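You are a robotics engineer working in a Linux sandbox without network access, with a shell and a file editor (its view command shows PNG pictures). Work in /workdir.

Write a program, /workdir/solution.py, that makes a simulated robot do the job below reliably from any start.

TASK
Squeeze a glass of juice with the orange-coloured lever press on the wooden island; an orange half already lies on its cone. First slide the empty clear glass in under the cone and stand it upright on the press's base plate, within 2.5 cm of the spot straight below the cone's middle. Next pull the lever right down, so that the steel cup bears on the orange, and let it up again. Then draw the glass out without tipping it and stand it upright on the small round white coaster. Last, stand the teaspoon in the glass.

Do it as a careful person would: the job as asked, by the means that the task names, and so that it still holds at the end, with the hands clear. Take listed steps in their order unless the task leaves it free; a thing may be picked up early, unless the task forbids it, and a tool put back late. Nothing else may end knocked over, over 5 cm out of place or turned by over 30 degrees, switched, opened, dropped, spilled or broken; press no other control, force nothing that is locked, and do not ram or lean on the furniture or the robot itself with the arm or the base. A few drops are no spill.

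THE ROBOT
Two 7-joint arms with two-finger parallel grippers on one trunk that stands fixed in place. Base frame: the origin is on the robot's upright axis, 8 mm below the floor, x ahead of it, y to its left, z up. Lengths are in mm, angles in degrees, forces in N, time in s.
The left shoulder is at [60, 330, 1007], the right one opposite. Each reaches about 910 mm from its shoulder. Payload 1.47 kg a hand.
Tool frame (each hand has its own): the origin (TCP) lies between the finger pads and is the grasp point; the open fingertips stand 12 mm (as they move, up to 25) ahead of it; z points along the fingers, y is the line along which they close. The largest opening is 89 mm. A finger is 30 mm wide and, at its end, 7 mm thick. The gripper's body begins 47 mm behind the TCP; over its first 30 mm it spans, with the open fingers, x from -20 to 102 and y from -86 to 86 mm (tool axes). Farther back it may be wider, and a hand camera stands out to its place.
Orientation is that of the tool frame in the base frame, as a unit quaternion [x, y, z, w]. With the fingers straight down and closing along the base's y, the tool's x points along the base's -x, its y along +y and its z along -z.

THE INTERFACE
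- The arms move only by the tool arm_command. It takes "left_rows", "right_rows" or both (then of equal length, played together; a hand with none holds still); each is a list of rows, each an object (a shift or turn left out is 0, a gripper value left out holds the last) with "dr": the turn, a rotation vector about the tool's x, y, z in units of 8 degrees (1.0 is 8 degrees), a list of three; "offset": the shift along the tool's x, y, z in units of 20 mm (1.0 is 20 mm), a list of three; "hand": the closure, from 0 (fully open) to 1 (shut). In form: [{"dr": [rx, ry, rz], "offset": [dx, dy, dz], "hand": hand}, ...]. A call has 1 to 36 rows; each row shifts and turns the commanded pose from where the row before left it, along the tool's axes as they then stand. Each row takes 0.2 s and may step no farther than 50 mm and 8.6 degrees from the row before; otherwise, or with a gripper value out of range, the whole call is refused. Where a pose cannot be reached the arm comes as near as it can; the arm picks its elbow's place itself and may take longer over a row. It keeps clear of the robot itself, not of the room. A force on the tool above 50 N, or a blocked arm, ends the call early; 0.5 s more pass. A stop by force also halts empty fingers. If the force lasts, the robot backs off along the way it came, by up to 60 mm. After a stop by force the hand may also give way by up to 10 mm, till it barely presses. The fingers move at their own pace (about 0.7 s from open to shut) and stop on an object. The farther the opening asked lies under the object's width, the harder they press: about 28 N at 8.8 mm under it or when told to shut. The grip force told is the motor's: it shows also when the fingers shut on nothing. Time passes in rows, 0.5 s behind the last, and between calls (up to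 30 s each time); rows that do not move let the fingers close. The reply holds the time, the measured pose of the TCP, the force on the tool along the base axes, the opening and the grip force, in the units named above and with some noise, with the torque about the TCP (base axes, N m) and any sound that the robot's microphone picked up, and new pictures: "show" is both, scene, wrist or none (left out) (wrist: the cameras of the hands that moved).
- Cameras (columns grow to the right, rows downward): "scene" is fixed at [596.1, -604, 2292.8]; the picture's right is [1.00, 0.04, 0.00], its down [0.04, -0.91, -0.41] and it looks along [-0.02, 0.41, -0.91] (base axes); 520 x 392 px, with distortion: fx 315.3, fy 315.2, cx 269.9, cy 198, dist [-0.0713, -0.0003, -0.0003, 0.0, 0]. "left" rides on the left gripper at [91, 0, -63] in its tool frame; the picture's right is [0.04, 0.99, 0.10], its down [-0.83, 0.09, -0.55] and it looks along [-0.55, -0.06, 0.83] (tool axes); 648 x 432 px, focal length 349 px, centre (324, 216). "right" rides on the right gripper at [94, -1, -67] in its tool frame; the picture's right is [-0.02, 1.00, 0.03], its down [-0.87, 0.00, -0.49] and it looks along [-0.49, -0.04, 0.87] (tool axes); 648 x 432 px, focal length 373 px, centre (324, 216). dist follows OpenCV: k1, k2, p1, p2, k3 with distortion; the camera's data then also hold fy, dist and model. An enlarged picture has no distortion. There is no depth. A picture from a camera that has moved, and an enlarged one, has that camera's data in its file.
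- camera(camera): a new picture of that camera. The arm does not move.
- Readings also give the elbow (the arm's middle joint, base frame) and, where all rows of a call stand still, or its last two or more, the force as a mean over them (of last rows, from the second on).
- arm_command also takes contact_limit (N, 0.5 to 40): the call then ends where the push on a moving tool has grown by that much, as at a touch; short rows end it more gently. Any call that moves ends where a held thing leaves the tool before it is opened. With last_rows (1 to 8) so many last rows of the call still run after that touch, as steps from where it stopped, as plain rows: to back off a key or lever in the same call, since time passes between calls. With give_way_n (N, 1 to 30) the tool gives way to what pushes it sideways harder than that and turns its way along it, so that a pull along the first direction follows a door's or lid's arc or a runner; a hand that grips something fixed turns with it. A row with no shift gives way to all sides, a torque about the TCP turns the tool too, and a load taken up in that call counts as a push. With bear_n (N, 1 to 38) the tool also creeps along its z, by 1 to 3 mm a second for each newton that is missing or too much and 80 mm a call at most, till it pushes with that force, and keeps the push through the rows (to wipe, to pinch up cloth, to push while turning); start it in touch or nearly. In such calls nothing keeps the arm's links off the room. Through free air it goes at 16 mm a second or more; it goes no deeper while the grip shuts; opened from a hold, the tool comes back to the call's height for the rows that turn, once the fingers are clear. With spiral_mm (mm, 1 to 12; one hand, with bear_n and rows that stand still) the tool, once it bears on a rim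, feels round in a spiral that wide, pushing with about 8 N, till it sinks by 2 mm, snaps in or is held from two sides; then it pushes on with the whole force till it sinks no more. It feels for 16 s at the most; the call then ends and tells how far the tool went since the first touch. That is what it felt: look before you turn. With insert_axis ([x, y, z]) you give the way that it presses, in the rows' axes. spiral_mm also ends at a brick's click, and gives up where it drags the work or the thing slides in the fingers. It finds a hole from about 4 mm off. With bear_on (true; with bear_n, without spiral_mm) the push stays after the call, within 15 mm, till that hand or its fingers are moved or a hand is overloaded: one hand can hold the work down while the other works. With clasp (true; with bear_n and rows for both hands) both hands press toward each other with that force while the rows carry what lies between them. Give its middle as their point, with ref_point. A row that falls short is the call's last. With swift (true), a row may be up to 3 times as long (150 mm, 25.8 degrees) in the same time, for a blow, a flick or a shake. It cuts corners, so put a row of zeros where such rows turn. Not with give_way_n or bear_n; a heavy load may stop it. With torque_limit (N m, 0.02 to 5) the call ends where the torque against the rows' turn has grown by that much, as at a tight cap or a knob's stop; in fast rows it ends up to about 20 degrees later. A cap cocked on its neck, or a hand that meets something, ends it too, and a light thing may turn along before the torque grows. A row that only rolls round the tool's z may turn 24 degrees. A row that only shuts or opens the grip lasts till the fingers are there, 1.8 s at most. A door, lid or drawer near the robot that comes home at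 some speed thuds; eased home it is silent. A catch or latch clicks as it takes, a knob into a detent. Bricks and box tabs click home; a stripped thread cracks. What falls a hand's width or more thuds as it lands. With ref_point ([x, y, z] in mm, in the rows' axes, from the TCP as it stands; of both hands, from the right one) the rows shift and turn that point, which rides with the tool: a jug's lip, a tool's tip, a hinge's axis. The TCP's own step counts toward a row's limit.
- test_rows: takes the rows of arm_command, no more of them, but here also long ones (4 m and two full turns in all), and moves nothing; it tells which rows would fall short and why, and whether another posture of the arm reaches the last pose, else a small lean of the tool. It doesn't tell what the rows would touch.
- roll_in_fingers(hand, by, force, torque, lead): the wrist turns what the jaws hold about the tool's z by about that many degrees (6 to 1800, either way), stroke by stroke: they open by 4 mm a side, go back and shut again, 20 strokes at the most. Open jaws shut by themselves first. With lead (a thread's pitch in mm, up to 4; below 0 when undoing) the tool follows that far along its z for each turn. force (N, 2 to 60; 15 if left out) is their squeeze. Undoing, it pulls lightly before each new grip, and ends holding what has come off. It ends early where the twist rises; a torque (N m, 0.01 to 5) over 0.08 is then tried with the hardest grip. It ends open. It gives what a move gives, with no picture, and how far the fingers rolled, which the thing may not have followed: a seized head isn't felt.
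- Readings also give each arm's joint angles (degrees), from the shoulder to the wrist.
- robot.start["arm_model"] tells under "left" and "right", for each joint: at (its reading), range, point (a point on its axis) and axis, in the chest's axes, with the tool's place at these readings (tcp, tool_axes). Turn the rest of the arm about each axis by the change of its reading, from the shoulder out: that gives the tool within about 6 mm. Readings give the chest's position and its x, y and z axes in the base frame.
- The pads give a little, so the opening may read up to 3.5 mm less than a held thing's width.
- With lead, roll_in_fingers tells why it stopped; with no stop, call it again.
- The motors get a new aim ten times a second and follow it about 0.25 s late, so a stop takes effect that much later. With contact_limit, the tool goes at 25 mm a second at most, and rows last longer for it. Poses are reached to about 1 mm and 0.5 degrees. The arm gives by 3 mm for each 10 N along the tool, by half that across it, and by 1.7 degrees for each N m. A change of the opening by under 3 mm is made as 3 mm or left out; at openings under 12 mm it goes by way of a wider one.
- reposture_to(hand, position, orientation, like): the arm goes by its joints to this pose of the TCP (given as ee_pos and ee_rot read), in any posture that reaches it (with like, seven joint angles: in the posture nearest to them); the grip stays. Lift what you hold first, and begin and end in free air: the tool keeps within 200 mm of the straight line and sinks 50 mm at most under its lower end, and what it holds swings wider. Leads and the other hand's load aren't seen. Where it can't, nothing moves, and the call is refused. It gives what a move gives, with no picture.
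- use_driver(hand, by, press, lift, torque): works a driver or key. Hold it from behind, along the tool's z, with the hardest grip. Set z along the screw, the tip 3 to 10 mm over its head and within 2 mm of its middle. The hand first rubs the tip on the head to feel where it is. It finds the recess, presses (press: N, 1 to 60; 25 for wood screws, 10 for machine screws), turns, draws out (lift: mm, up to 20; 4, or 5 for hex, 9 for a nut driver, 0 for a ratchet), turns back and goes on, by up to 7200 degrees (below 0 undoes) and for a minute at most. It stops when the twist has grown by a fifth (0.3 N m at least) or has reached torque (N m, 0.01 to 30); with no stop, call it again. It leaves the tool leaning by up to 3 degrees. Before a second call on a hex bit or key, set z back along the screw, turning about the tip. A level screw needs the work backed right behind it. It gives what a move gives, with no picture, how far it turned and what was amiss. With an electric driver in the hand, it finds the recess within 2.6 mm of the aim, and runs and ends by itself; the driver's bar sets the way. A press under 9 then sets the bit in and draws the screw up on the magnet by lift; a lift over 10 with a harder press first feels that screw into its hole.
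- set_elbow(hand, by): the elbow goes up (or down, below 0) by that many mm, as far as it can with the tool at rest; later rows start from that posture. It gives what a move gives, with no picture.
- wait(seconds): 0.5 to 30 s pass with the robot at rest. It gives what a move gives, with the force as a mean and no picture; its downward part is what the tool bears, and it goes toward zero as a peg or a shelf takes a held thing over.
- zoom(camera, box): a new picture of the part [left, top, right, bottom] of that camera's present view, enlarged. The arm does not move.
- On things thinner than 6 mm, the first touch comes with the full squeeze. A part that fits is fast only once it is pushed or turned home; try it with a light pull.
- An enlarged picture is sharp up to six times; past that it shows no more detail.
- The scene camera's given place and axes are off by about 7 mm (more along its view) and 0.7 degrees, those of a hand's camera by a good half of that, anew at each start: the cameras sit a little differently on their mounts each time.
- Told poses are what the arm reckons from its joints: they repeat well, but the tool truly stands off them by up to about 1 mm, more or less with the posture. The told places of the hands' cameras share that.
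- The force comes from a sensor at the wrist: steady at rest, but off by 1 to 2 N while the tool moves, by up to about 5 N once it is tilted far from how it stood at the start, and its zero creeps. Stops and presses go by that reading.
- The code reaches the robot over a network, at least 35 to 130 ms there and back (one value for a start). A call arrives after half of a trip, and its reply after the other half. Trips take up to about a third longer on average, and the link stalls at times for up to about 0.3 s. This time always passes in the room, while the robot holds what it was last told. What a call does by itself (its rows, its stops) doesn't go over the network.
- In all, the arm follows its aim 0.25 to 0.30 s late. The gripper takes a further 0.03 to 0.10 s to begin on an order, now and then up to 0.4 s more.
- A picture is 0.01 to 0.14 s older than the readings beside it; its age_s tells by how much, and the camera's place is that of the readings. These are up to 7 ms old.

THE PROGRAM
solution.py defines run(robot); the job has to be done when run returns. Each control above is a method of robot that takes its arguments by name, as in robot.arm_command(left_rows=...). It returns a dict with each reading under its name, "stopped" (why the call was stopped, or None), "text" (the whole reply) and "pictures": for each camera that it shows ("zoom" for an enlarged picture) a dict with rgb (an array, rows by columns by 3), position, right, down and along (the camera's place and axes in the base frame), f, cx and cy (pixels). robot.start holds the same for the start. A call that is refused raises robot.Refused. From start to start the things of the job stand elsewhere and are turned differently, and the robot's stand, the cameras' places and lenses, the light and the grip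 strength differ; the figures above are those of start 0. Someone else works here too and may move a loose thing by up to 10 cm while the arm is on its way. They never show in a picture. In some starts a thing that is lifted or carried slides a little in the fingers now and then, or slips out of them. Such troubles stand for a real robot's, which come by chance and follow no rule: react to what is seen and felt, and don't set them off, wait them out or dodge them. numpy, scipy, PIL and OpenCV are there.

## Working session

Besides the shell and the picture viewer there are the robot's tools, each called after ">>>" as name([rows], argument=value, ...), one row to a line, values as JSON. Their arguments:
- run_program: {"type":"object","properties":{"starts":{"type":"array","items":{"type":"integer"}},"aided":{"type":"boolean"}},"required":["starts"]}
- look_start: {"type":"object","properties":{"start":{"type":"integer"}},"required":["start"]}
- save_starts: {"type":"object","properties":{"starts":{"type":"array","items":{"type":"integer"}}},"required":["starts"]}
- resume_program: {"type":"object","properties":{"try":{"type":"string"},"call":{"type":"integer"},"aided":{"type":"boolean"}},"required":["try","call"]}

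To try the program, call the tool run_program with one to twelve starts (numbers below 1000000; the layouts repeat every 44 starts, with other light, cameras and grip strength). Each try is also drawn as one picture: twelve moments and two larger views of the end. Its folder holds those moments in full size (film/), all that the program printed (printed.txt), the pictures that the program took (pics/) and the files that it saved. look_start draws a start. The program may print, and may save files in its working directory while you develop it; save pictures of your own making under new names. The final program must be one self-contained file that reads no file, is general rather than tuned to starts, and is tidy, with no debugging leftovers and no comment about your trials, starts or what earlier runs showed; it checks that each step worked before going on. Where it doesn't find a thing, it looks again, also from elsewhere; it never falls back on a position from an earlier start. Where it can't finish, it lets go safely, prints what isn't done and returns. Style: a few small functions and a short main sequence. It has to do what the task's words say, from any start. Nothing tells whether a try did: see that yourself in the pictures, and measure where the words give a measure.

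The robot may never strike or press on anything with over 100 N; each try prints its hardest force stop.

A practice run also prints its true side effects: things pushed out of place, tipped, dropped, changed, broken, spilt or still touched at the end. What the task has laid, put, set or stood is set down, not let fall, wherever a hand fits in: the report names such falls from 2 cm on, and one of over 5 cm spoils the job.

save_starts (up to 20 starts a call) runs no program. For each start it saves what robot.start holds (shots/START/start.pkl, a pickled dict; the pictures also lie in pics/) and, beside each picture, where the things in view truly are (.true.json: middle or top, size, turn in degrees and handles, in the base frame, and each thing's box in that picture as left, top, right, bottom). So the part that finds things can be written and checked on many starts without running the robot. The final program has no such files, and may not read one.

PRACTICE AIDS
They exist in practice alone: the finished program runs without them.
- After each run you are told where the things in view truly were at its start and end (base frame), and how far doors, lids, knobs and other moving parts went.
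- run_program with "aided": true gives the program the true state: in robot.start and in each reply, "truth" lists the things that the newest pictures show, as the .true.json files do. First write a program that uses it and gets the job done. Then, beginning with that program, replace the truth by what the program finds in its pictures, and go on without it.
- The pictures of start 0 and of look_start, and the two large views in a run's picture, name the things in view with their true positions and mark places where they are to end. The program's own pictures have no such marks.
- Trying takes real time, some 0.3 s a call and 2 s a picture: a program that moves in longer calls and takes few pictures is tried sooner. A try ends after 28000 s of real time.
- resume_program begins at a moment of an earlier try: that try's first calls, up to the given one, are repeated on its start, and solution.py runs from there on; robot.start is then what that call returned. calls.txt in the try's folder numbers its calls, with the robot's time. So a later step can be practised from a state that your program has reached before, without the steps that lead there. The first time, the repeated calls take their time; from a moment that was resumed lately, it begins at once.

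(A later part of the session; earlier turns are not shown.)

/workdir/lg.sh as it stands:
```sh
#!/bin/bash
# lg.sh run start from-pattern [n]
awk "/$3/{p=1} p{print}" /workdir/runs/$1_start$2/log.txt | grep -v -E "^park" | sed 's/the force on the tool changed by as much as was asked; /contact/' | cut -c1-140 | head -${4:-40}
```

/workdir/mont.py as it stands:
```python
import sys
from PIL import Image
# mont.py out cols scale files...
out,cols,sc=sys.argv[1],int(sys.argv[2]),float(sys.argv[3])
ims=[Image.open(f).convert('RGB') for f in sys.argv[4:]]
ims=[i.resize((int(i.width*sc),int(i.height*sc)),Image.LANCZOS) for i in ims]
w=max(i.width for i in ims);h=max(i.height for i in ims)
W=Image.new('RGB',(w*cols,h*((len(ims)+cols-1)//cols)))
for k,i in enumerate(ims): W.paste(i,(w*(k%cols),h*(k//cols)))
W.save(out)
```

>>> run_program(starts=[21,22,23,27,29,15])

```text
start 21: the program ran to its end; ended at 320 s after 218 calls; force stops 0; side effects: none; picture: runs/018_start21/film.png
truly, at the start (base frame, mm): juice glass middle [352.0, -131.0, 951.0], turned -104.0 degrees; citrus press cup stand top [478.0, 189.0, 927.0], turned 176.0 degrees; citrus press lever middle [516.0, 274.0, 1422.0], turned to -0.0 degrees (shut 0.0, open 85.0); coaster middle [422.0, -39.0, 912.0], turned -140.0 degrees; teaspoon middle [368.0, -284.0, 912.0], turned -29.0 degrees; juice glass top [352.0, -131.0, 917.0], turned -104.0 degrees; citrus press cup middle [478.0, 196.0, 1202.0], slid to 0.0 (shut 0.0, open 78.0); orange half middle [478.0, 189.0, 1099.0], turned 106.0 degrees; citrus press middle [479.0, 209.0, 1096.0], turned -4.0 degrees
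truly, at the end (base frame, mm): juice glass middle [423.0, -39.0, 956.0], turned -103.0 degrees; citrus press lever middle [516.0, 274.0, 1422.0], turned to -0.0 degrees (shut 0.0, open 85.0); coaster middle [422.0, -39.0, 912.0], turned -140.0 degrees; teaspoon middle [420.0, -39.0, 981.0], turned 13.0 degrees; juice glass top [423.0, -39.0, 923.0], turned -103.0 degrees
truly, parts that move: citrus press lever turns from 0 (shut) to 85 (open) degrees: -0 at the start, -0 to 84.6 on the way, -0 at the end; citrus press cup slides from 0 (shut) to 78 (open) mm: 0 at the start, 0 to 76.6 on the way, 0 at the end; kitchen scale tare button slides from 0 (shut) to 2 (open) mm: -0 at the start, -0 to -0 on the way, -0 at the end; utensil drawer slides from 0 (shut) to 360 (open) mm: 65.9 at the start, 65.9 to 65.9 on the way, 65.9 at the end; wrap drawer slides from 0 (shut) to 360 (open) mm: 0 at the start, 0 to 0 on the way, 0 at the end; spice drawer slides from 0 (shut) to 360 (open) mm: 0 at the start, 0 to 0 on the way, 0 at the end
The job is done.

start 22: the program ran to its end; ended at 325 s after 214 calls; force stops 0; side effects: none; picture: runs/018_start22/film.png
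truly, at the start (base frame, mm): juice glass middle [529.0, 82.0, 940.0], turned 49.0 degrees; citrus press cup stand top [696.0, 282.0, 913.0], turned 160.0 degrees; citrus press lever middle [755.0, 353.0, 1409.0], turned to -0.0 degrees (shut 0.0, open 85.0); coaster middle [681.0, -331.0, 898.0], turned -38.0 degrees; teaspoon middle [481.0, -173.0, 899.0], turned 79.0 degrees; juice glass top [529.0, 82.0, 904.0], turned 49.0 degrees; citrus press cup middle [698.0, 288.0, 1188.0], slid to 0.0 (shut 0.0, open 78.0); orange half middle [696.0, 282.0, 1085.0], turned 90.0 degrees
truly, at the end (base frame, mm): juice glass middle [685.0, -331.0, 946.0], turned 1.0 degrees; citrus press cup stand top [696.0, 282.0, 913.0], turned 160.0 degrees; citrus press lever middle [755.0, 353.0, 1409.0], turned to -0.0 degrees (shut 0.0, open 85.0); coaster middle [681.0, -331.0, 898.0], turned -38.0 degrees; teaspoon middle [691.0, -342.0, 965.0], turned 116.0 degrees; juice glass top [685.0, -331.0, 910.0], turned 1.0 degrees
truly, parts that move: citrus press lever turns from 0 (shut) to 85 (open) degrees: -0 at the start, -0 to 85 on the way, -0 at the end; citrus press cup slides from 0 (shut) to 78 (open) mm: 0 at the start, 0 to 77 on the way, 0 at the end; utensil drawer slides from 0 (shut) to 360 (open) mm: 0 at the start, 0 to 0 on the way, 0 at the end; spice drawer slides from 0 (shut) to 360 (open) mm: 0 at the start, 0 to 0 on the way, 0 at the end; cutlery drawer slides from 0 (shut) to 360 (open) mm: 0 at the start, 0 to 0 on the way, 0 at the end; kitchen scale tare button slides from 0 (shut) to 2 (open) mm: -0 at the start, -0 to -0 on the way, -0 at the end
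The job is done.

start 23: the program ran to its end; ended at 374 s after 231 calls; force stops 0; side effects: none; picture: runs/018_start23/film.png
truly, at the start (base frame, mm): juice glass middle [420.0, -481.0, 940.0], turned -157.0 degrees; citrus press cup stand top [649.0, -306.0, 915.0], turned 103.0 degrees; citrus press lever middle [741.0, -318.0, 1411.0], turned to -0.0 degrees (shut 0.0, open 85.0); coaster middle [467.0, -823.0, 900.0], turned 86.0 degrees; teaspoon middle [251.0, -678.0, 900.0], turned -168.0 degrees; juice glass top [420.0, -481.0, 906.0], turned -157.0 degrees; citrus press cup middle [655.0, -305.0, 1190.0], slid to 0.0 (shut 0.0, open 78.0); orange half middle [649.0, -306.0, 1087.0], turned 33.0 degrees; citrus press middle [669.0, -302.0, 1085.0], turned -77.0 degrees
truly, at the end (base frame, mm): juice glass middle [472.0, -824.0, 945.0], turned 157.0 degrees; citrus press cup stand top [649.0, -306.0, 915.0], turned 103.0 degrees; citrus press lever middle [741.0, -318.0, 1411.0], turned to -0.0 degrees (shut 0.0, open 85.0); coaster middle [467.0, -823.0, 900.0], turned 86.0 degrees; teaspoon middle [483.0, -822.0, 964.0], turned -172.0 degrees; juice glass top [472.0, -824.0, 912.0], turned 157.0 degrees
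truly, parts that move: citrus press lever turns from 0 (shut) to 85 (open) degrees: -0 at the start, -0 to 85 on the way, -0 at the end; citrus press cup slides from 0 (shut) to 78 (open) mm: 0 at the start, 0 to 77 on the way, 0 at the end; kitchen scale tare button slides from 0 (shut) to 2 (open) mm: -0 at the start, -0 to -0 on the way, -0 at the end; utensil drawer slides from 0 (shut) to 360 (open) mm: 0 at the start, 0 to 0 on the way, 0 at the end; spice drawer slides from 0 (shut) to 360 (open) mm: 0 at the start, 0 to 0 on the way, 0 at the end
Trouble: the right arm stopped: stopped in row 7 (right hand): the held thing left the tool; the commanded pose is now the measured one
The job is done.

start 27: the program ran to its end; ended at 469 s after 284 calls; force stops 0; side effects: none; picture: runs/018_start27/film.png
truly, at the start (base frame, mm): juice glass middle [719.0, 63.0, 939.0], turned -106.0 degrees; citrus press cup stand top [757.0, 414.0, 915.0], turned 179.0 degrees; citrus press lever middle [791.0, 500.0, 1411.0], turned to -0.0 degrees (shut 0.0, open 85.0); coaster middle [881.0, -99.0, 900.0], turned 74.0 degrees; teaspoon middle [849.0, 51.0, 900.0], turned 100.0 degrees; juice glass top [719.0, 63.0, 906.0], turned -106.0 degrees; citrus press cup middle [757.0, 420.0, 1190.0], slid to 0.0 (shut 0.0, open 78.0)
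truly, at the end (base frame, mm): juice glass middle [885.0, -97.0, 945.0], turned -175.0 degrees; citrus press cup stand top [757.0, 414.0, 915.0], turned 179.0 degrees; citrus press lever middle [791.0, 500.0, 1411.0], turned to -0.0 degrees (shut 0.0, open 85.0); coaster middle [881.0, -99.0, 900.0], turned 74.0 degrees; teaspoon middle [897.0, -94.0, 963.0], turned -162.0 degrees; juice glass top [885.0, -97.0, 911.0], turned -175.0 degrees
truly, parts that move: citrus press lever turns from 0 (shut) to 85 (open) degrees: -0 at the start, -0 to 85 on the way, -0 at the end; citrus press cup slides from 0 (shut) to 78 (open) mm: 0 at the start, 0 to 77 on the way, 0 at the end; spice drawer slides from 0 (shut) to 360 (open) mm: 0 at the start, 0 to 0 on the way, 0 at the end; cutlery drawer slides from 0 (shut) to 360 (open) mm: 0 at the start, 0 to 0 on the way, 0 at the end; baking drawer slides from 0 (shut) to 360 (open) mm: 0 at the start, 0 to 0 on the way, 0 at the end; kitchen scale tare button slides from 0 (shut) to 2 (open) mm: -0 at the start, -0 to -0 on the way, -0 at the end
The job is done.

start 29: the program ran to its end; ended at 399 s after 254 calls; force stops 0; side effects: none; picture: runs/018_start29/film.png
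truly, at the start (base frame, mm): juice glass middle [633.0, -200.0, 946.0], turned 176.0 degrees; citrus press cup stand top [721.0, 185.0, 921.0], turned 166.0 degrees; citrus press lever middle [774.0, 261.0, 1417.0], turned to -0.0 degrees (shut 0.0, open 85.0); coaster middle [721.0, -397.0, 906.0], turned 28.0 degrees; teaspoon middle [835.0, -223.0, 906.0], turned 112.0 degrees; juice glass top [633.0, -200.0, 912.0], turned 176.0 degrees; citrus press cup middle [723.0, 191.0, 1196.0], slid to 0.0 (shut 0.0, open 78.0); orange half middle [721.0, 185.0, 1093.0], turned 96.0 degrees
truly, at the end (base frame, mm): juice glass middle [719.0, -393.0, 951.0], turned -178.0 degrees; citrus press lever middle [774.0, 261.0, 1417.0], turned to -0.0 degrees (shut 0.0, open 85.0); coaster middle [721.0, -397.0, 906.0], turned 28.0 degrees; teaspoon middle [725.0, -404.0, 970.0], turned 113.0 degrees; juice glass top [719.0, -393.0, 917.0], turned -178.0 degrees
truly, parts that move: citrus press lever turns from 0 (shut) to 85 (open) degrees: -0 at the start, -0 to 85 on the way, -0 at the end; citrus press cup slides from 0 (shut) to 78 (open) mm: 0 at the start, 0 to 77 on the way, 0 at the end; spice drawer slides from 0 (shut) to 360 (open) mm: 0 at the start, 0 to 0 on the way, 0 at the end; baking drawer slides from 0 (shut) to 360 (open) mm: 0 at the start, 0 to 0 on the way, 0 at the end; utensil drawer slides from 0 (shut) to 360 (open) mm: 0 at the start, 0 to 0 on the way, 0 at the end; kitchen scale tare button slides from 0 (shut) to 2 (open) mm: -0 at the start, -0 to -0 on the way, -0 at the end
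The job is done.

start 15: the program ran to its end; ended at 388 s after 263 calls; force stops 0; side effects: none; picture: runs/018_start15/film.png
truly, at the start (base frame, mm): juice glass middle [499.0, -665.0, 949.0], turned 47.0 degrees; citrus press cup stand top [652.0, -535.0, 923.0], turned 112.0 degrees; citrus press lever middle [745.0, -532.0, 1418.0], turned to -0.0 degrees (shut 0.0, open 85.0); coaster middle [220.0, -826.0, 907.0], turned 166.0 degrees; teaspoon middle [94.0, -900.0, 908.0], turned 144.0 degrees; juice glass top [499.0, -665.0, 913.0], turned 47.0 degrees; citrus press cup middle [658.0, -533.0, 1197.0], slid to 0.0 (shut 0.0, open 78.0); orange half middle [652.0, -535.0, 1095.0], turned 42.0 degrees
truly, at the end (base frame, mm): juice glass middle [216.0, -824.0, 955.0], turned 42.0 degrees; citrus press cup stand top [652.0, -535.0, 923.0], turned 112.0 degrees; citrus press lever middle [745.0, -532.0, 1418.0], turned to -0.0 degrees (shut 0.0, open 85.0); coaster middle [220.0, -826.0, 907.0], turned 166.0 degrees; teaspoon middle [105.0, -857.0, 908.0], turned 166.0 degrees; juice glass top [216.0, -824.0, 919.0], turned 42.0 degrees
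truly, parts that move: citrus press lever turns from 0 (shut) to 85 (open) degrees: -0 at the start, -0 to 85 on the way, -0 at the end; citrus press cup slides from 0 (shut) to 78 (open) mm: 0 at the start, 0 to 77 on the way, 0 at the end; spice drawer slides from 0 (shut) to 360 (open) mm: 0 at the start, 0 to 0 on the way, 0 at the end; baking drawer slides from 0 (shut) to 360 (open) mm: 71.4 at the start, 71.4 to 71.4 on the way, 71.4 at the end; kitchen scale tare button slides from 0 (shut) to 2 (open) mm: -0 at the start, -0 to -0 on the way, -0 at the end; utensil drawer slides from 0 (shut) to 360 (open) mm: 0 at the start, 0 to 0 on the way, 0 at the end; cutlery drawer slides from 0 (shut) to 360 (open) mm: 0 at the start, 0 to 0 on the way, 0 at the end; wrap drawer slides from 0 (shut) to 360 (open) mm: 0 at the start, 0 to 0 on the way, 0 at the end
Trouble: the right arm stopped: stopped in row 9 (right hand): the held thing left the tool; the commanded pose is now the measured one
Trouble: the right arm stopped: stopped in row 6 (right hand): the held thing left the tool; the commanded pose is now the measured one
Trouble: the right hand got no proper grip
Trouble: the right hand got no proper grip
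Not done: standing the spoon in the glass
```

```bash
cd /workdir; python3 summ.py 018; ./lg.sh 018 15 "STEP put_spoon" 90 | grep -v -E "see (press|coaster|glass) scene"; ./lg.sh 017 15 "STEP put_spoon" 14
```

```text
15 cone:r2.8 err10 off5/3/2/1 sc0.33 dw0.0 dn12.1 | lev:r3.8 85.2@40.5 | ster:r2.3 off1/4/1/1 sc0.44 dw0.0 dn1.3 | sp:r2.7r13.8! in[] sc0.83 | sp:r3.1NNNN in[] sc0.37 | sp:r8.1 in[] sc0.82 | sp:r7.5 in[] sc0.79   TTTT
21 cone:r2.9 err13 off4/50/1/1/5 sc0.56 dw0.0 dn0.3 | lev:l1.9 84.7@38.5 | ster:r2.3 off1/0/2/2 sc0.58 dw0.0 dn-0.4 | sp:r1.7 in[-4.0] sc0.69 [('glass', 50)]  
22 cone:r3.0 err3 off4/60/10/0/1/2 sc0.54 dw0.0 dn-0.1 | lev:l3.2 85.0@38.9 | ster:r3.1 off0/0/0/3 sc0.54 dw0.0 dn1.6 | sp:r2.0 in[1.2] sc0.40 [('glass', 59)]  
23 cone:r2.9 err7 off13/58/1/0/2 sc0.44 dw0.7 dn-1.6 | lev:r5.9 85.2@38.4 | ster:r5.4 off1/1/1/2 sc0.44 dw0.0 dn1.3 | sp:r2.1 in[] sc0.55 | sp:r2.9 in[1.3] sc0.38 [('glass', 46), ('coaster', 42), ('spoon', 42), ('glass', 58), ('spoon', 106)]  T
27 cone:l3.3 err14 off8/3/2/2 sc0.49 dw1.2 dn-2.6 | lev:l3.2 85.0@35.6 | ster:l2.7N off4/0/1/0 sc0.57 dw0.7 dn15.0 | ster:r2.2 off3/1/1/2 sc0.58 dw0.0 dn-2.2 | sp:l11.5N in[] sc0.13 | sp:r3.3 in[2.0] sc0.27  PMPM 
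29 cone:r2.8 err3 off3/2/1/2 sc0.52 dw0.0 dn0.1 | lev:l2.9 84.9@39.0 | ster:r2.6 off2/0/2/4 sc0.52 dw0.0 dn0.2 | sp:r13.1N in[] sc0.22 | sp:r1.9 in[1.1] sc0.26   
STEP put_spoon_in_glass 266.8
plan spoon_motion right 2.7 400 [-0.06, 1.0, 0.17, -0.07, -0.43, 0.15]
      see spoon hand [  93.4 -900.   905.3] off [0.3 0.3] h -36.1 size 1.055 score 0.83
   near [ 133.2 -929.4  962.7] w 88.8 F [ 0.1 -0.4  0.5]
      see spoon hand [  92.9 -899.8  905.3] off [-0.5  0.2] h -36.2 size 1.065 score 0.87
      > 278.8 ['stopped in row 6 (right hand): contact']
   touch 0.3 [ 0.5 -0.1  0.5]
   grip 13.6 27.5 [ 0.4 -0.3  0.1]
      > 283.2 ['stopped in row 9 (right hand): the held thing left the tool; the commanded pose is now the measured one']
      > 286.2 ['right hand out of reach, approached as far as the arm can: row 5 (row 5: the arm is stretched; short by 11.0 mm and 0.0 degr
TROUBLE the right arm stopped: stopped in row 9 (right hand): the held thing left the tool; the commanded pose is now the measured one
plan park_motion right 13.8 1500 [-0.33, 0.51, -0.63, 0.27, -0.68, 0.88]
      see spoon scene [ 106.9 -890.3  905.3] off [14.   9.4] h -15.9 size 1.018 score 0.60
STEP put_spoon_in_glass 298.5
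NOPLAN spoon_motion
NOPLAN fetch_motion
NOPLAN fetch_motion
NOPLAN fetch_motion
plan fetch_motion right 3.1 400 [-0.06, -0.6, 0.05, -0.91, 0.63, 0.34]
      see spoon hand [ 107.9 -889.1  905.3] off [1.  1.2] h -15.8 size 1.017 score 0.56
   near [ 131.  -893.   956.4] w 88.8 F [ 0.2 -0.4  0.2]
      see spoon hand [ 108.2 -888.8  905.3] off [0.3 0.3] h -16.0 size 0.989 score 0.37
      > 317.7 ['stopped in row 7 (right hand): contact']
   touch 1.0 [0.2 0.2 0.2]
   grip 13.6 27.9 [ 0.4  0.4 -0.1]
   raised [ 129.5 -895.2  946.8] w 13.6 F [ 0.2  0.1 -0.6]
      > 322.3 ['stopped in row 6 (right hand): the held thing left the tool; the commanded pose is now the measured one']
TROUBLE the right arm stopped: stopped in row 6 (right hand): the held thing left the tool; the commanded pose is now the measured one
      see spoon scene [ 103.5 -857.5  905.3] off [-4.8 31.3] h -13.0 size 1.028 score 0.67
STEP put_spoon_in_glass 339.6
plan spoon_motion right 8.1 400 [-0.6, 0.62, 0.88, -0.05, 0.43, -0.75]
      see spoon hand [ 103.7 -857.7  905.3] off [ 0.3 -0.2] h -13.3 size 1.051 score 0.82
   near [ 154.8 -870.4  964.8] w 88.4 F [ 0.2  0.  -0.2]
      see spoon hand [ 103.5 -857.6  905.3] off [-0.2  0.1] h -13.5 size 1.063 score 0.88
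      > 350.9 ['stopped in row 3 (right hand): contact']
   touch 17.8 [-0.2  0.1  0.2]
   grip 0.0 22.0 [ 0.1  0.4 -0.2]
TROUBLE the right hand got no proper grip
      see spoon scene [ 103.  -857.3  905.3] off [-0.5  0.3] h -13.1 size 1.021 score 0.65
STEP put_spoon_in_glass 365.5
plan spoon_motion right 7.5 400 [-0.35, 0.26, 0.75, -0.12, -0.34, 0.71]
      see spoon hand [ 104.2 -857.2  905.3] off [1.2 0. ] h -13.3 size 1.055 score 0.79
   near [ 157.8 -868.8  965.3] w 88.8 F [0.7 0.1 0.4]
      see spoon hand [ 103.6 -857.9  905.3] off [-0.7 -0.6] h -13.7 size 1.064 score 0.82
      > 376.6 ['stopped in row 3 (right hand): contact']
   touch 18.6 [-0.4  0.1  0.2]
   grip 0.0 22.2 [ 0.4 -0.2 -0.2]
TROUBLE the right hand got no proper grip
STEP put_spoon_in_glass 256.0
plan spoon_motion right 2.8 400 [-0.53, 0.23, 0.0, -0.03, -0.97, -0.63]
      see spoon hand [  92.9 -899.1  905.1] off [1.1 1.8] h -36.2 size 1.054 score 0.79
   near [ 134.2 -929.6  965. ] w 88.8 F [ 0.6 -0.2 -0.1]
      see spoon hand [  92.7 -898.7  905.1] off [-0.2  0.4] h -36.2 size 1.066 score 0.88
      > 269.3 ['stopped in row 7 (right hand): contact']
   touch 0.7 [ 0.3 -0.2  0.4]
   grip 14.0 27.8 [ 0.6 -0.2  0. ]
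   raised [ 133.9 -929.1 1078.9] w 13.6 F [ 0.1 -0.4 -0.4]
   via [  72.4 -903.6 1139.6] w 13.6 F [-0.3  0.7 -0.4]
      see glass scene [ 213.9 -829.8  910.6] off [ 0.1 -0. ] h 0.0 size 1.028 score 0.59
   over [ 193.3 -827.1 1139.1] w 13.6 F [-0.4  1.1 -0.3]
      > 286.3 ['stopped in row 30 (right hand): contact']
   in True -3.0 [-0.4  1.3  0.3] 13.6
```

```bash
cd /workdir && P=runs/018_start15; ls $P | head -30; ls $P/pics/*right.png | tail -8; python3 mont.py /tmp/a.png 3 0.7 $(ls $P/pics/*right.png | tail -8 | sed -n '2p;4p;6p') $P/map7.png $P/map8.png $(ls $P/pics/*zoom.png | tail -1); grep -A3 "283.2" $P/log.txt
```

```text
calls.txt
film
film.png
log.txt
map1.png
map10.png
map2.png
map3.png
map4.png
map5.png
map6.png
map7.png
map8.png
map9.png
pics
printed.txt
solution.py
runs/018_start15/pics/217_right.png
runs/018_start15/pics/219_right.png
runs/018_start15/pics/242_right.png
runs/018_start15/pics/244_right.png
runs/018_start15/pics/266_right.png
runs/018_start15/pics/268_right.png
runs/018_start15/pics/287_right.png
runs/018_start15/pics/289_right.png
      > 283.2 ['stopped in row 9 (right hand): the held thing left the tool; the commanded pose is now the measured one']
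      > 286.2 ['right hand out of reach, approached as far as the arm can: row 5 (row 5: the arm is stretched; short by 11.0 mm and 0.0 degrees)']
TROUBLE the right arm stopped: stopped in row 9 (right hand): the held thing left the tool; the commanded pose is now the measured one
plan park_motion right 13.8 1500 [-0.33, 0.51, -0.63, 0.27, -0.68, 0.88]
```

View /tmp/a.png

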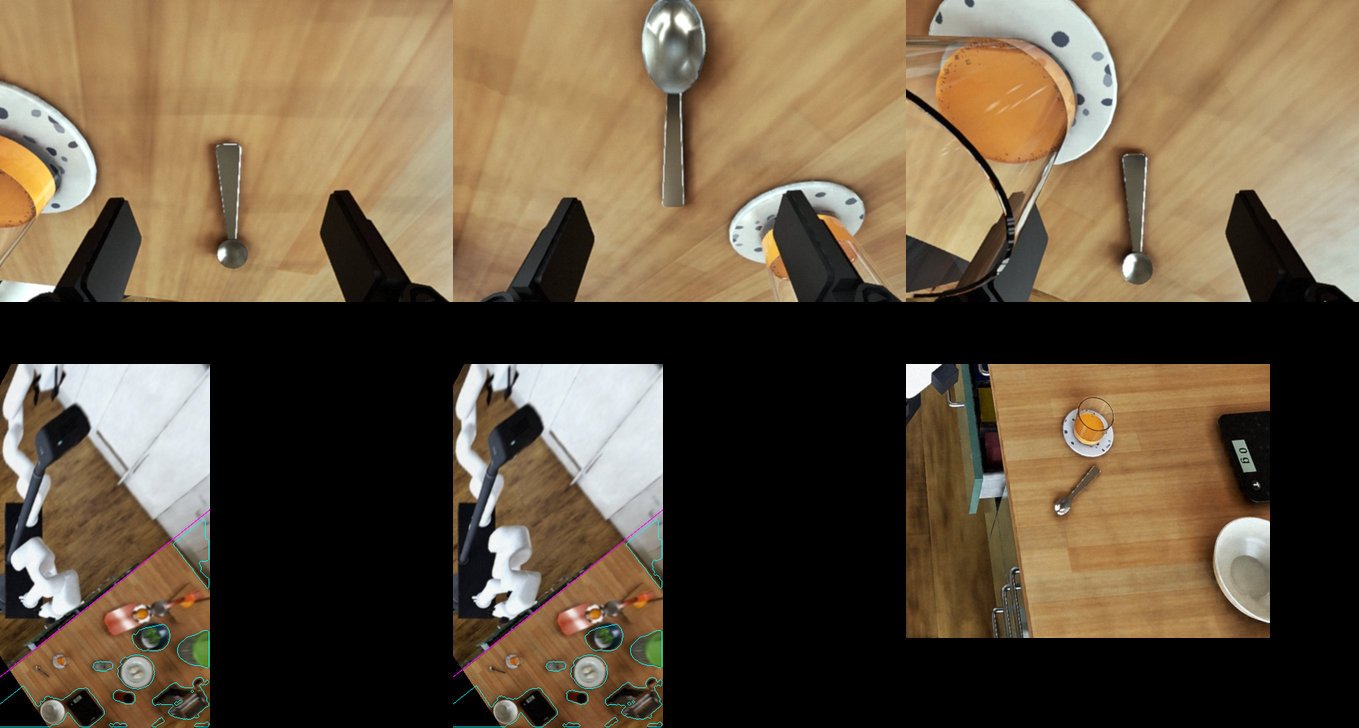

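```bash
cd /workdir && for r in 018_start27 017_start18 017_start14; do echo == $r; grep -E "see press|PRESS|^press|STEP" runs/$r/log.txt | cut -c1-100 | sed 's/see press//; s/      //' | head -32; done; ./lg.sh 018 23 "STEP put_spoon" 30 | grep -E "spoon|stopped"
```

```text
== 018_start27
 scene [745.7 430.  900. ] off [ 8.2 -4.8] h -3.2 size 1.002 score 0.50
 scene [1331.9 -166.5  900. ] off [-0.2  0.1] h -88.1 size 0.975 score 0.15
 scene [1007.8 -428.9  900. ] off [-30.4  -0.6] h 148.8 size 0.991 score 0.10
 scene [745.4 431.2 900. ] off [-0.3  1.2] h -3.0 size 0.998 score 0.48
STEP touch_table 30.9
 scene [746.1 432.2 897.7] off [0.4 2.2] h -2.8 size 0.997 score 0.51
STEP measure_press 58.3
 scene [746.2 433.4 897.7] off [ 1.6 23.3] h -2.9 size 0.997 score 0.53
 hand [749.6 435.8 897.7] off [ 5.  25.7] h -0.6 size 1.003 score 0.42
 scene [746.2 431.9 897.7] off [ 0.1 -1.4] h -3.0 size 1.002 score 0.49
press [749.4 415.8 897.7] -0.6
 scene [749.5 434.2 897.7] off [-0.1 -1.6] h -3.2 size 1.002 score 0.49
STEP put_glass_under_cone 74.4
 scene [749.7 432.5 897.7] off [ 0.2 -3.2] h -3.5 size 1.010 score 0.44
 scene [750.2 448.6 897.7] off [ 0.6 12.9] h -3.1 size 0.997 score 0.36
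PRESS MOVED [ 0.6 12.9  0. ]
 scene [749.5 434.6 897.7] off [ -0.7 -14. ] h -3.1 size 0.999 score 0.49
PRESS MOVED [ -0.7 -14.    0. ]
STEP measure_press 129.4
 scene [749.5 434.1 897.7] off [ 1.1 19.4] h -3.4 size 1.004 score 0.48
 hand [756.8 435.1 897.7] off [ 8.4 20.5] h -1.3 size 0.999 score 0.67
 scene [749.3 434.3 897.7] off [-0.2  0.2] h -3.4 size 1.004 score 0.47
press [756.3 415.1 897.7] -1.3
 scene [756.3 434.8 897.7] off [-0.5 -0.3] h -3.1 size 1.000 score 0.48
STEP squeeze 144.1
 scene [756.4 435.3 897.7] off [-0.3  0.2] h -3.3 size 1.002 score 0.47
 scene [756.4 436.2 897.7] off [-0.4  1.1] h -3.1 size 1.001 score 0.50
STEP measure_coaster 233.8
 scene [756.4 436.9 897.7] off [-0.4  1.8] h -3.2 size 1.001 score 0.50
STEP put_glass_on_coaster 251.8
 scene [756.8 433.9 897.7] off [-0.  -1.2] h -3.6 size 1.009 score 0.47
STEP put_glass_on_coaster 313.5
== 017_start18
 scene [731.  242.4 900. ] off [ 0.1 -1.7] h -36.1 size 1.010 score 0.47
 scene [1281.4 -375.4  900. ] off [-0.9 -0.6] h -4.2 size 0.975 score 0.19
 scene [734.7 240.8 900. ] off [ 3.7 -1.6] h -39.8 size 1.005 score 0.52
PRESS MOVED [ 3.7 -1.6  0. ]
STEP touch_table 33.5
 scene [734.3 240.3 902.8] off [-0.3 -0.5] h -39.9 size 1.003 score 0.54
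STEP measure_press 60.1
 scene [733.5 240.  902.8] off [11.6 14.6] h -39.9 size 1.001 score 0.54
 hand [722.1 231.4 902.8] off [0.2 6. ] h -40.5 size 0.975 score 0.68
 scene [730.2 242.7 902.8] off [-3.2  2.7] h -35.6 size 1.011 score 0.44
press [709.1 216.2 902.8] -40.5
 scene [719.2 234.2 902.8] off [-2.9  2.7] h -35.9 size 1.009 score 0.43
PRESS MOVED [-2.9  2.7  0. ]
STEP measure_press 75.7
 scene [721.4 232.4 902.8] off [13.9 14.5] h -38.3 size 1.004 score 0.50
 hand [722.  232.3 902.8] off [14.5 14.4] h -40.8 size 0.976 score 0.64
 scene [722.9 231.3 902.8] off [ 1.5 -1.2] h -40.4 size 1.005 score 0.54
press [709.  217.2 902.8] -40.8
 scene [719.5 234.2 902.8] off [-2.6  1.9] h -35.5 size 1.009 score 0.44
PRESS MOVED [-2.6  1.9  0. ]
STEP measure_press 89.8
 scene [721.8 232.6 902.8] off [14.  14.6] h -37.8 size 1.008 score 0.47
 hand [721.7 231.7 902.8] off [13.8 13.7] h -40.8 size 0.975 score 0.68
 scene [721.6 229.4 902.8] off [-0.2 -3.2] h -40.3 size 1.009 score 0.51
press [708.6 216.5 902.8] -40.8
 scene [722.6 230.5 902.8] off [ 0.9 -1.2] h -39.6 size 1.001 score 0.52
STEP put_glass_under_cone 105.5
 scene [721.6 228.4 902.8] off [-0.1 -3.3] h -40.7 size 1.012 score 0.53
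 scene [723.1 230.7 902.8] off [ 1.4 -1. ] h -39.1 size 0.997 score 0.41
 scene [722.9 230.8 902.8] off [ 1.2 -0.9] h -39.6 size 1.002 score 0.50
STEP squeeze 167.8
 scene [723.  230.7 902.8] off [ 1.3 -1. ] h -39.9 size 1.002 score 0.50
== 017_start14
 scene [ 712.8 -329.6  900. ] off [ 1.5 -0.7] h -76.9 size 1.015 score 0.70
 scene [ 711.1 -330.3  900. ] off [-1.7 -0.7] h -76.7 size 1.025 score 0.59
STEP touch_table 28.3
 scene [ 703.9 -335.6  907.5] off [-8.9 -6. ] h -77.1 size 1.018 score 0.64
PRESS MOVED [-8.9 -6.   0. ]
STEP measure_press 49.3
 scene [ 703.9 -335.9  907.5] off [19.5  4.2] h -77.1 size 1.019 score 0.59
 hand [ 710.7 -331.2  907.5] off [26.3  8.8] h -76.8 size 1.000 score 0.65
 scene [ 703.9 -336.1  907.5] off [-0.  -0.2] h -77.0 size 1.018 score 0.59
press [ 691.2 -335.8  907.5] -76.8
 scene [ 710.7 -331.4  907.5] off [ 0.  -0.2] h -76.9 size 1.018 score 0.59
STEP put_glass_under_cone 63.5
 scene [ 711.6 -332.1  907.5] off [ 0.9 -0.9] h -75.8 size 1.014 score 0.40
 scene [ 711.3 -332.4  907.5] off [ 0.6 -1.2] h -76.4 size 1.014 score 0.48
 scene [ 710.8 -331.4  907.5] off [ 0.1 -0.2] h -76.7 size 1.019 score 0.56
STEP squeeze 117.1
 scene [ 711.4 -331.2  907.5] off [0.8 0.1] h -76.2 size 1.017 score 0.60
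 scene [ 710.7 -331.2  907.5] off [ 0. -0.] h -76.7 size 1.020 score 0.56
STEP measure_coaster 203.8
 scene [ 710.8 -331.   907.5] off [0.2 0.2] h -76.6 size 1.018 score 0.55
STEP put_glass_on_coaster 217.7
 scene [ 710.7 -331.6  907.5] off [ 0.  -0.3] h -76.7 size 1.017 score 0.59
STEP put_spoon_in_glass 269.0
 scene [ 710.5 -331.5  907.5] off [-0.2 -0.3] h -76.7 size 1.017 score 0.59
STEP put_spoon_in_glass 291.8
plan spoon_motion right 2.1 400 [-0.63, 0.05, 0.81, -0.03, -0.39, 0.76]
      see spoon hand [ 251.5 -677.   898.1] off [1.7 0.9] h 12.5 size 0.994 score 0.90
      see spoon hand [ 251.1 -677.7  898.1] off [-0.4 -0.7] h 12.0 size 0.992 score 0.55
      > 304.1 ['stopped in row 7 (right hand): contact']
      > 310.6 ['heard: thud', 'stopped in row 7 (right hand): the held thing left the tool; the commanded pose is now the measured one']
TROUBLE the right arm stopped: stopped in row 7 (right hand): the held thing left the tool; the commanded pose is now the measured one
      see spoon scene [ 357.7 -687.2  898.1] off [106.5  -9.5] h 4.9 size 0.976 score 0.59
STEP put_spoon_in_glass 323.6
plan spoon_motion right 2.9 400 [0.29, -0.27, 0.86, 0.03, 0.72, -0.5]
      see spoon hand [ 356.7 -688.5  898.1] off [-0.9 -1.3] h 5.6 size 0.975 score 0.63
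      see spoon hand [ 357.5 -687.8  898.1] off [0.7 0.6] h 5.4 size 0.961 score 0.38
      > 339.4 ['stopped in row 7 (right hand): contact']
      > 356.3 ['stopped in row 28 (right hand): contact']
```

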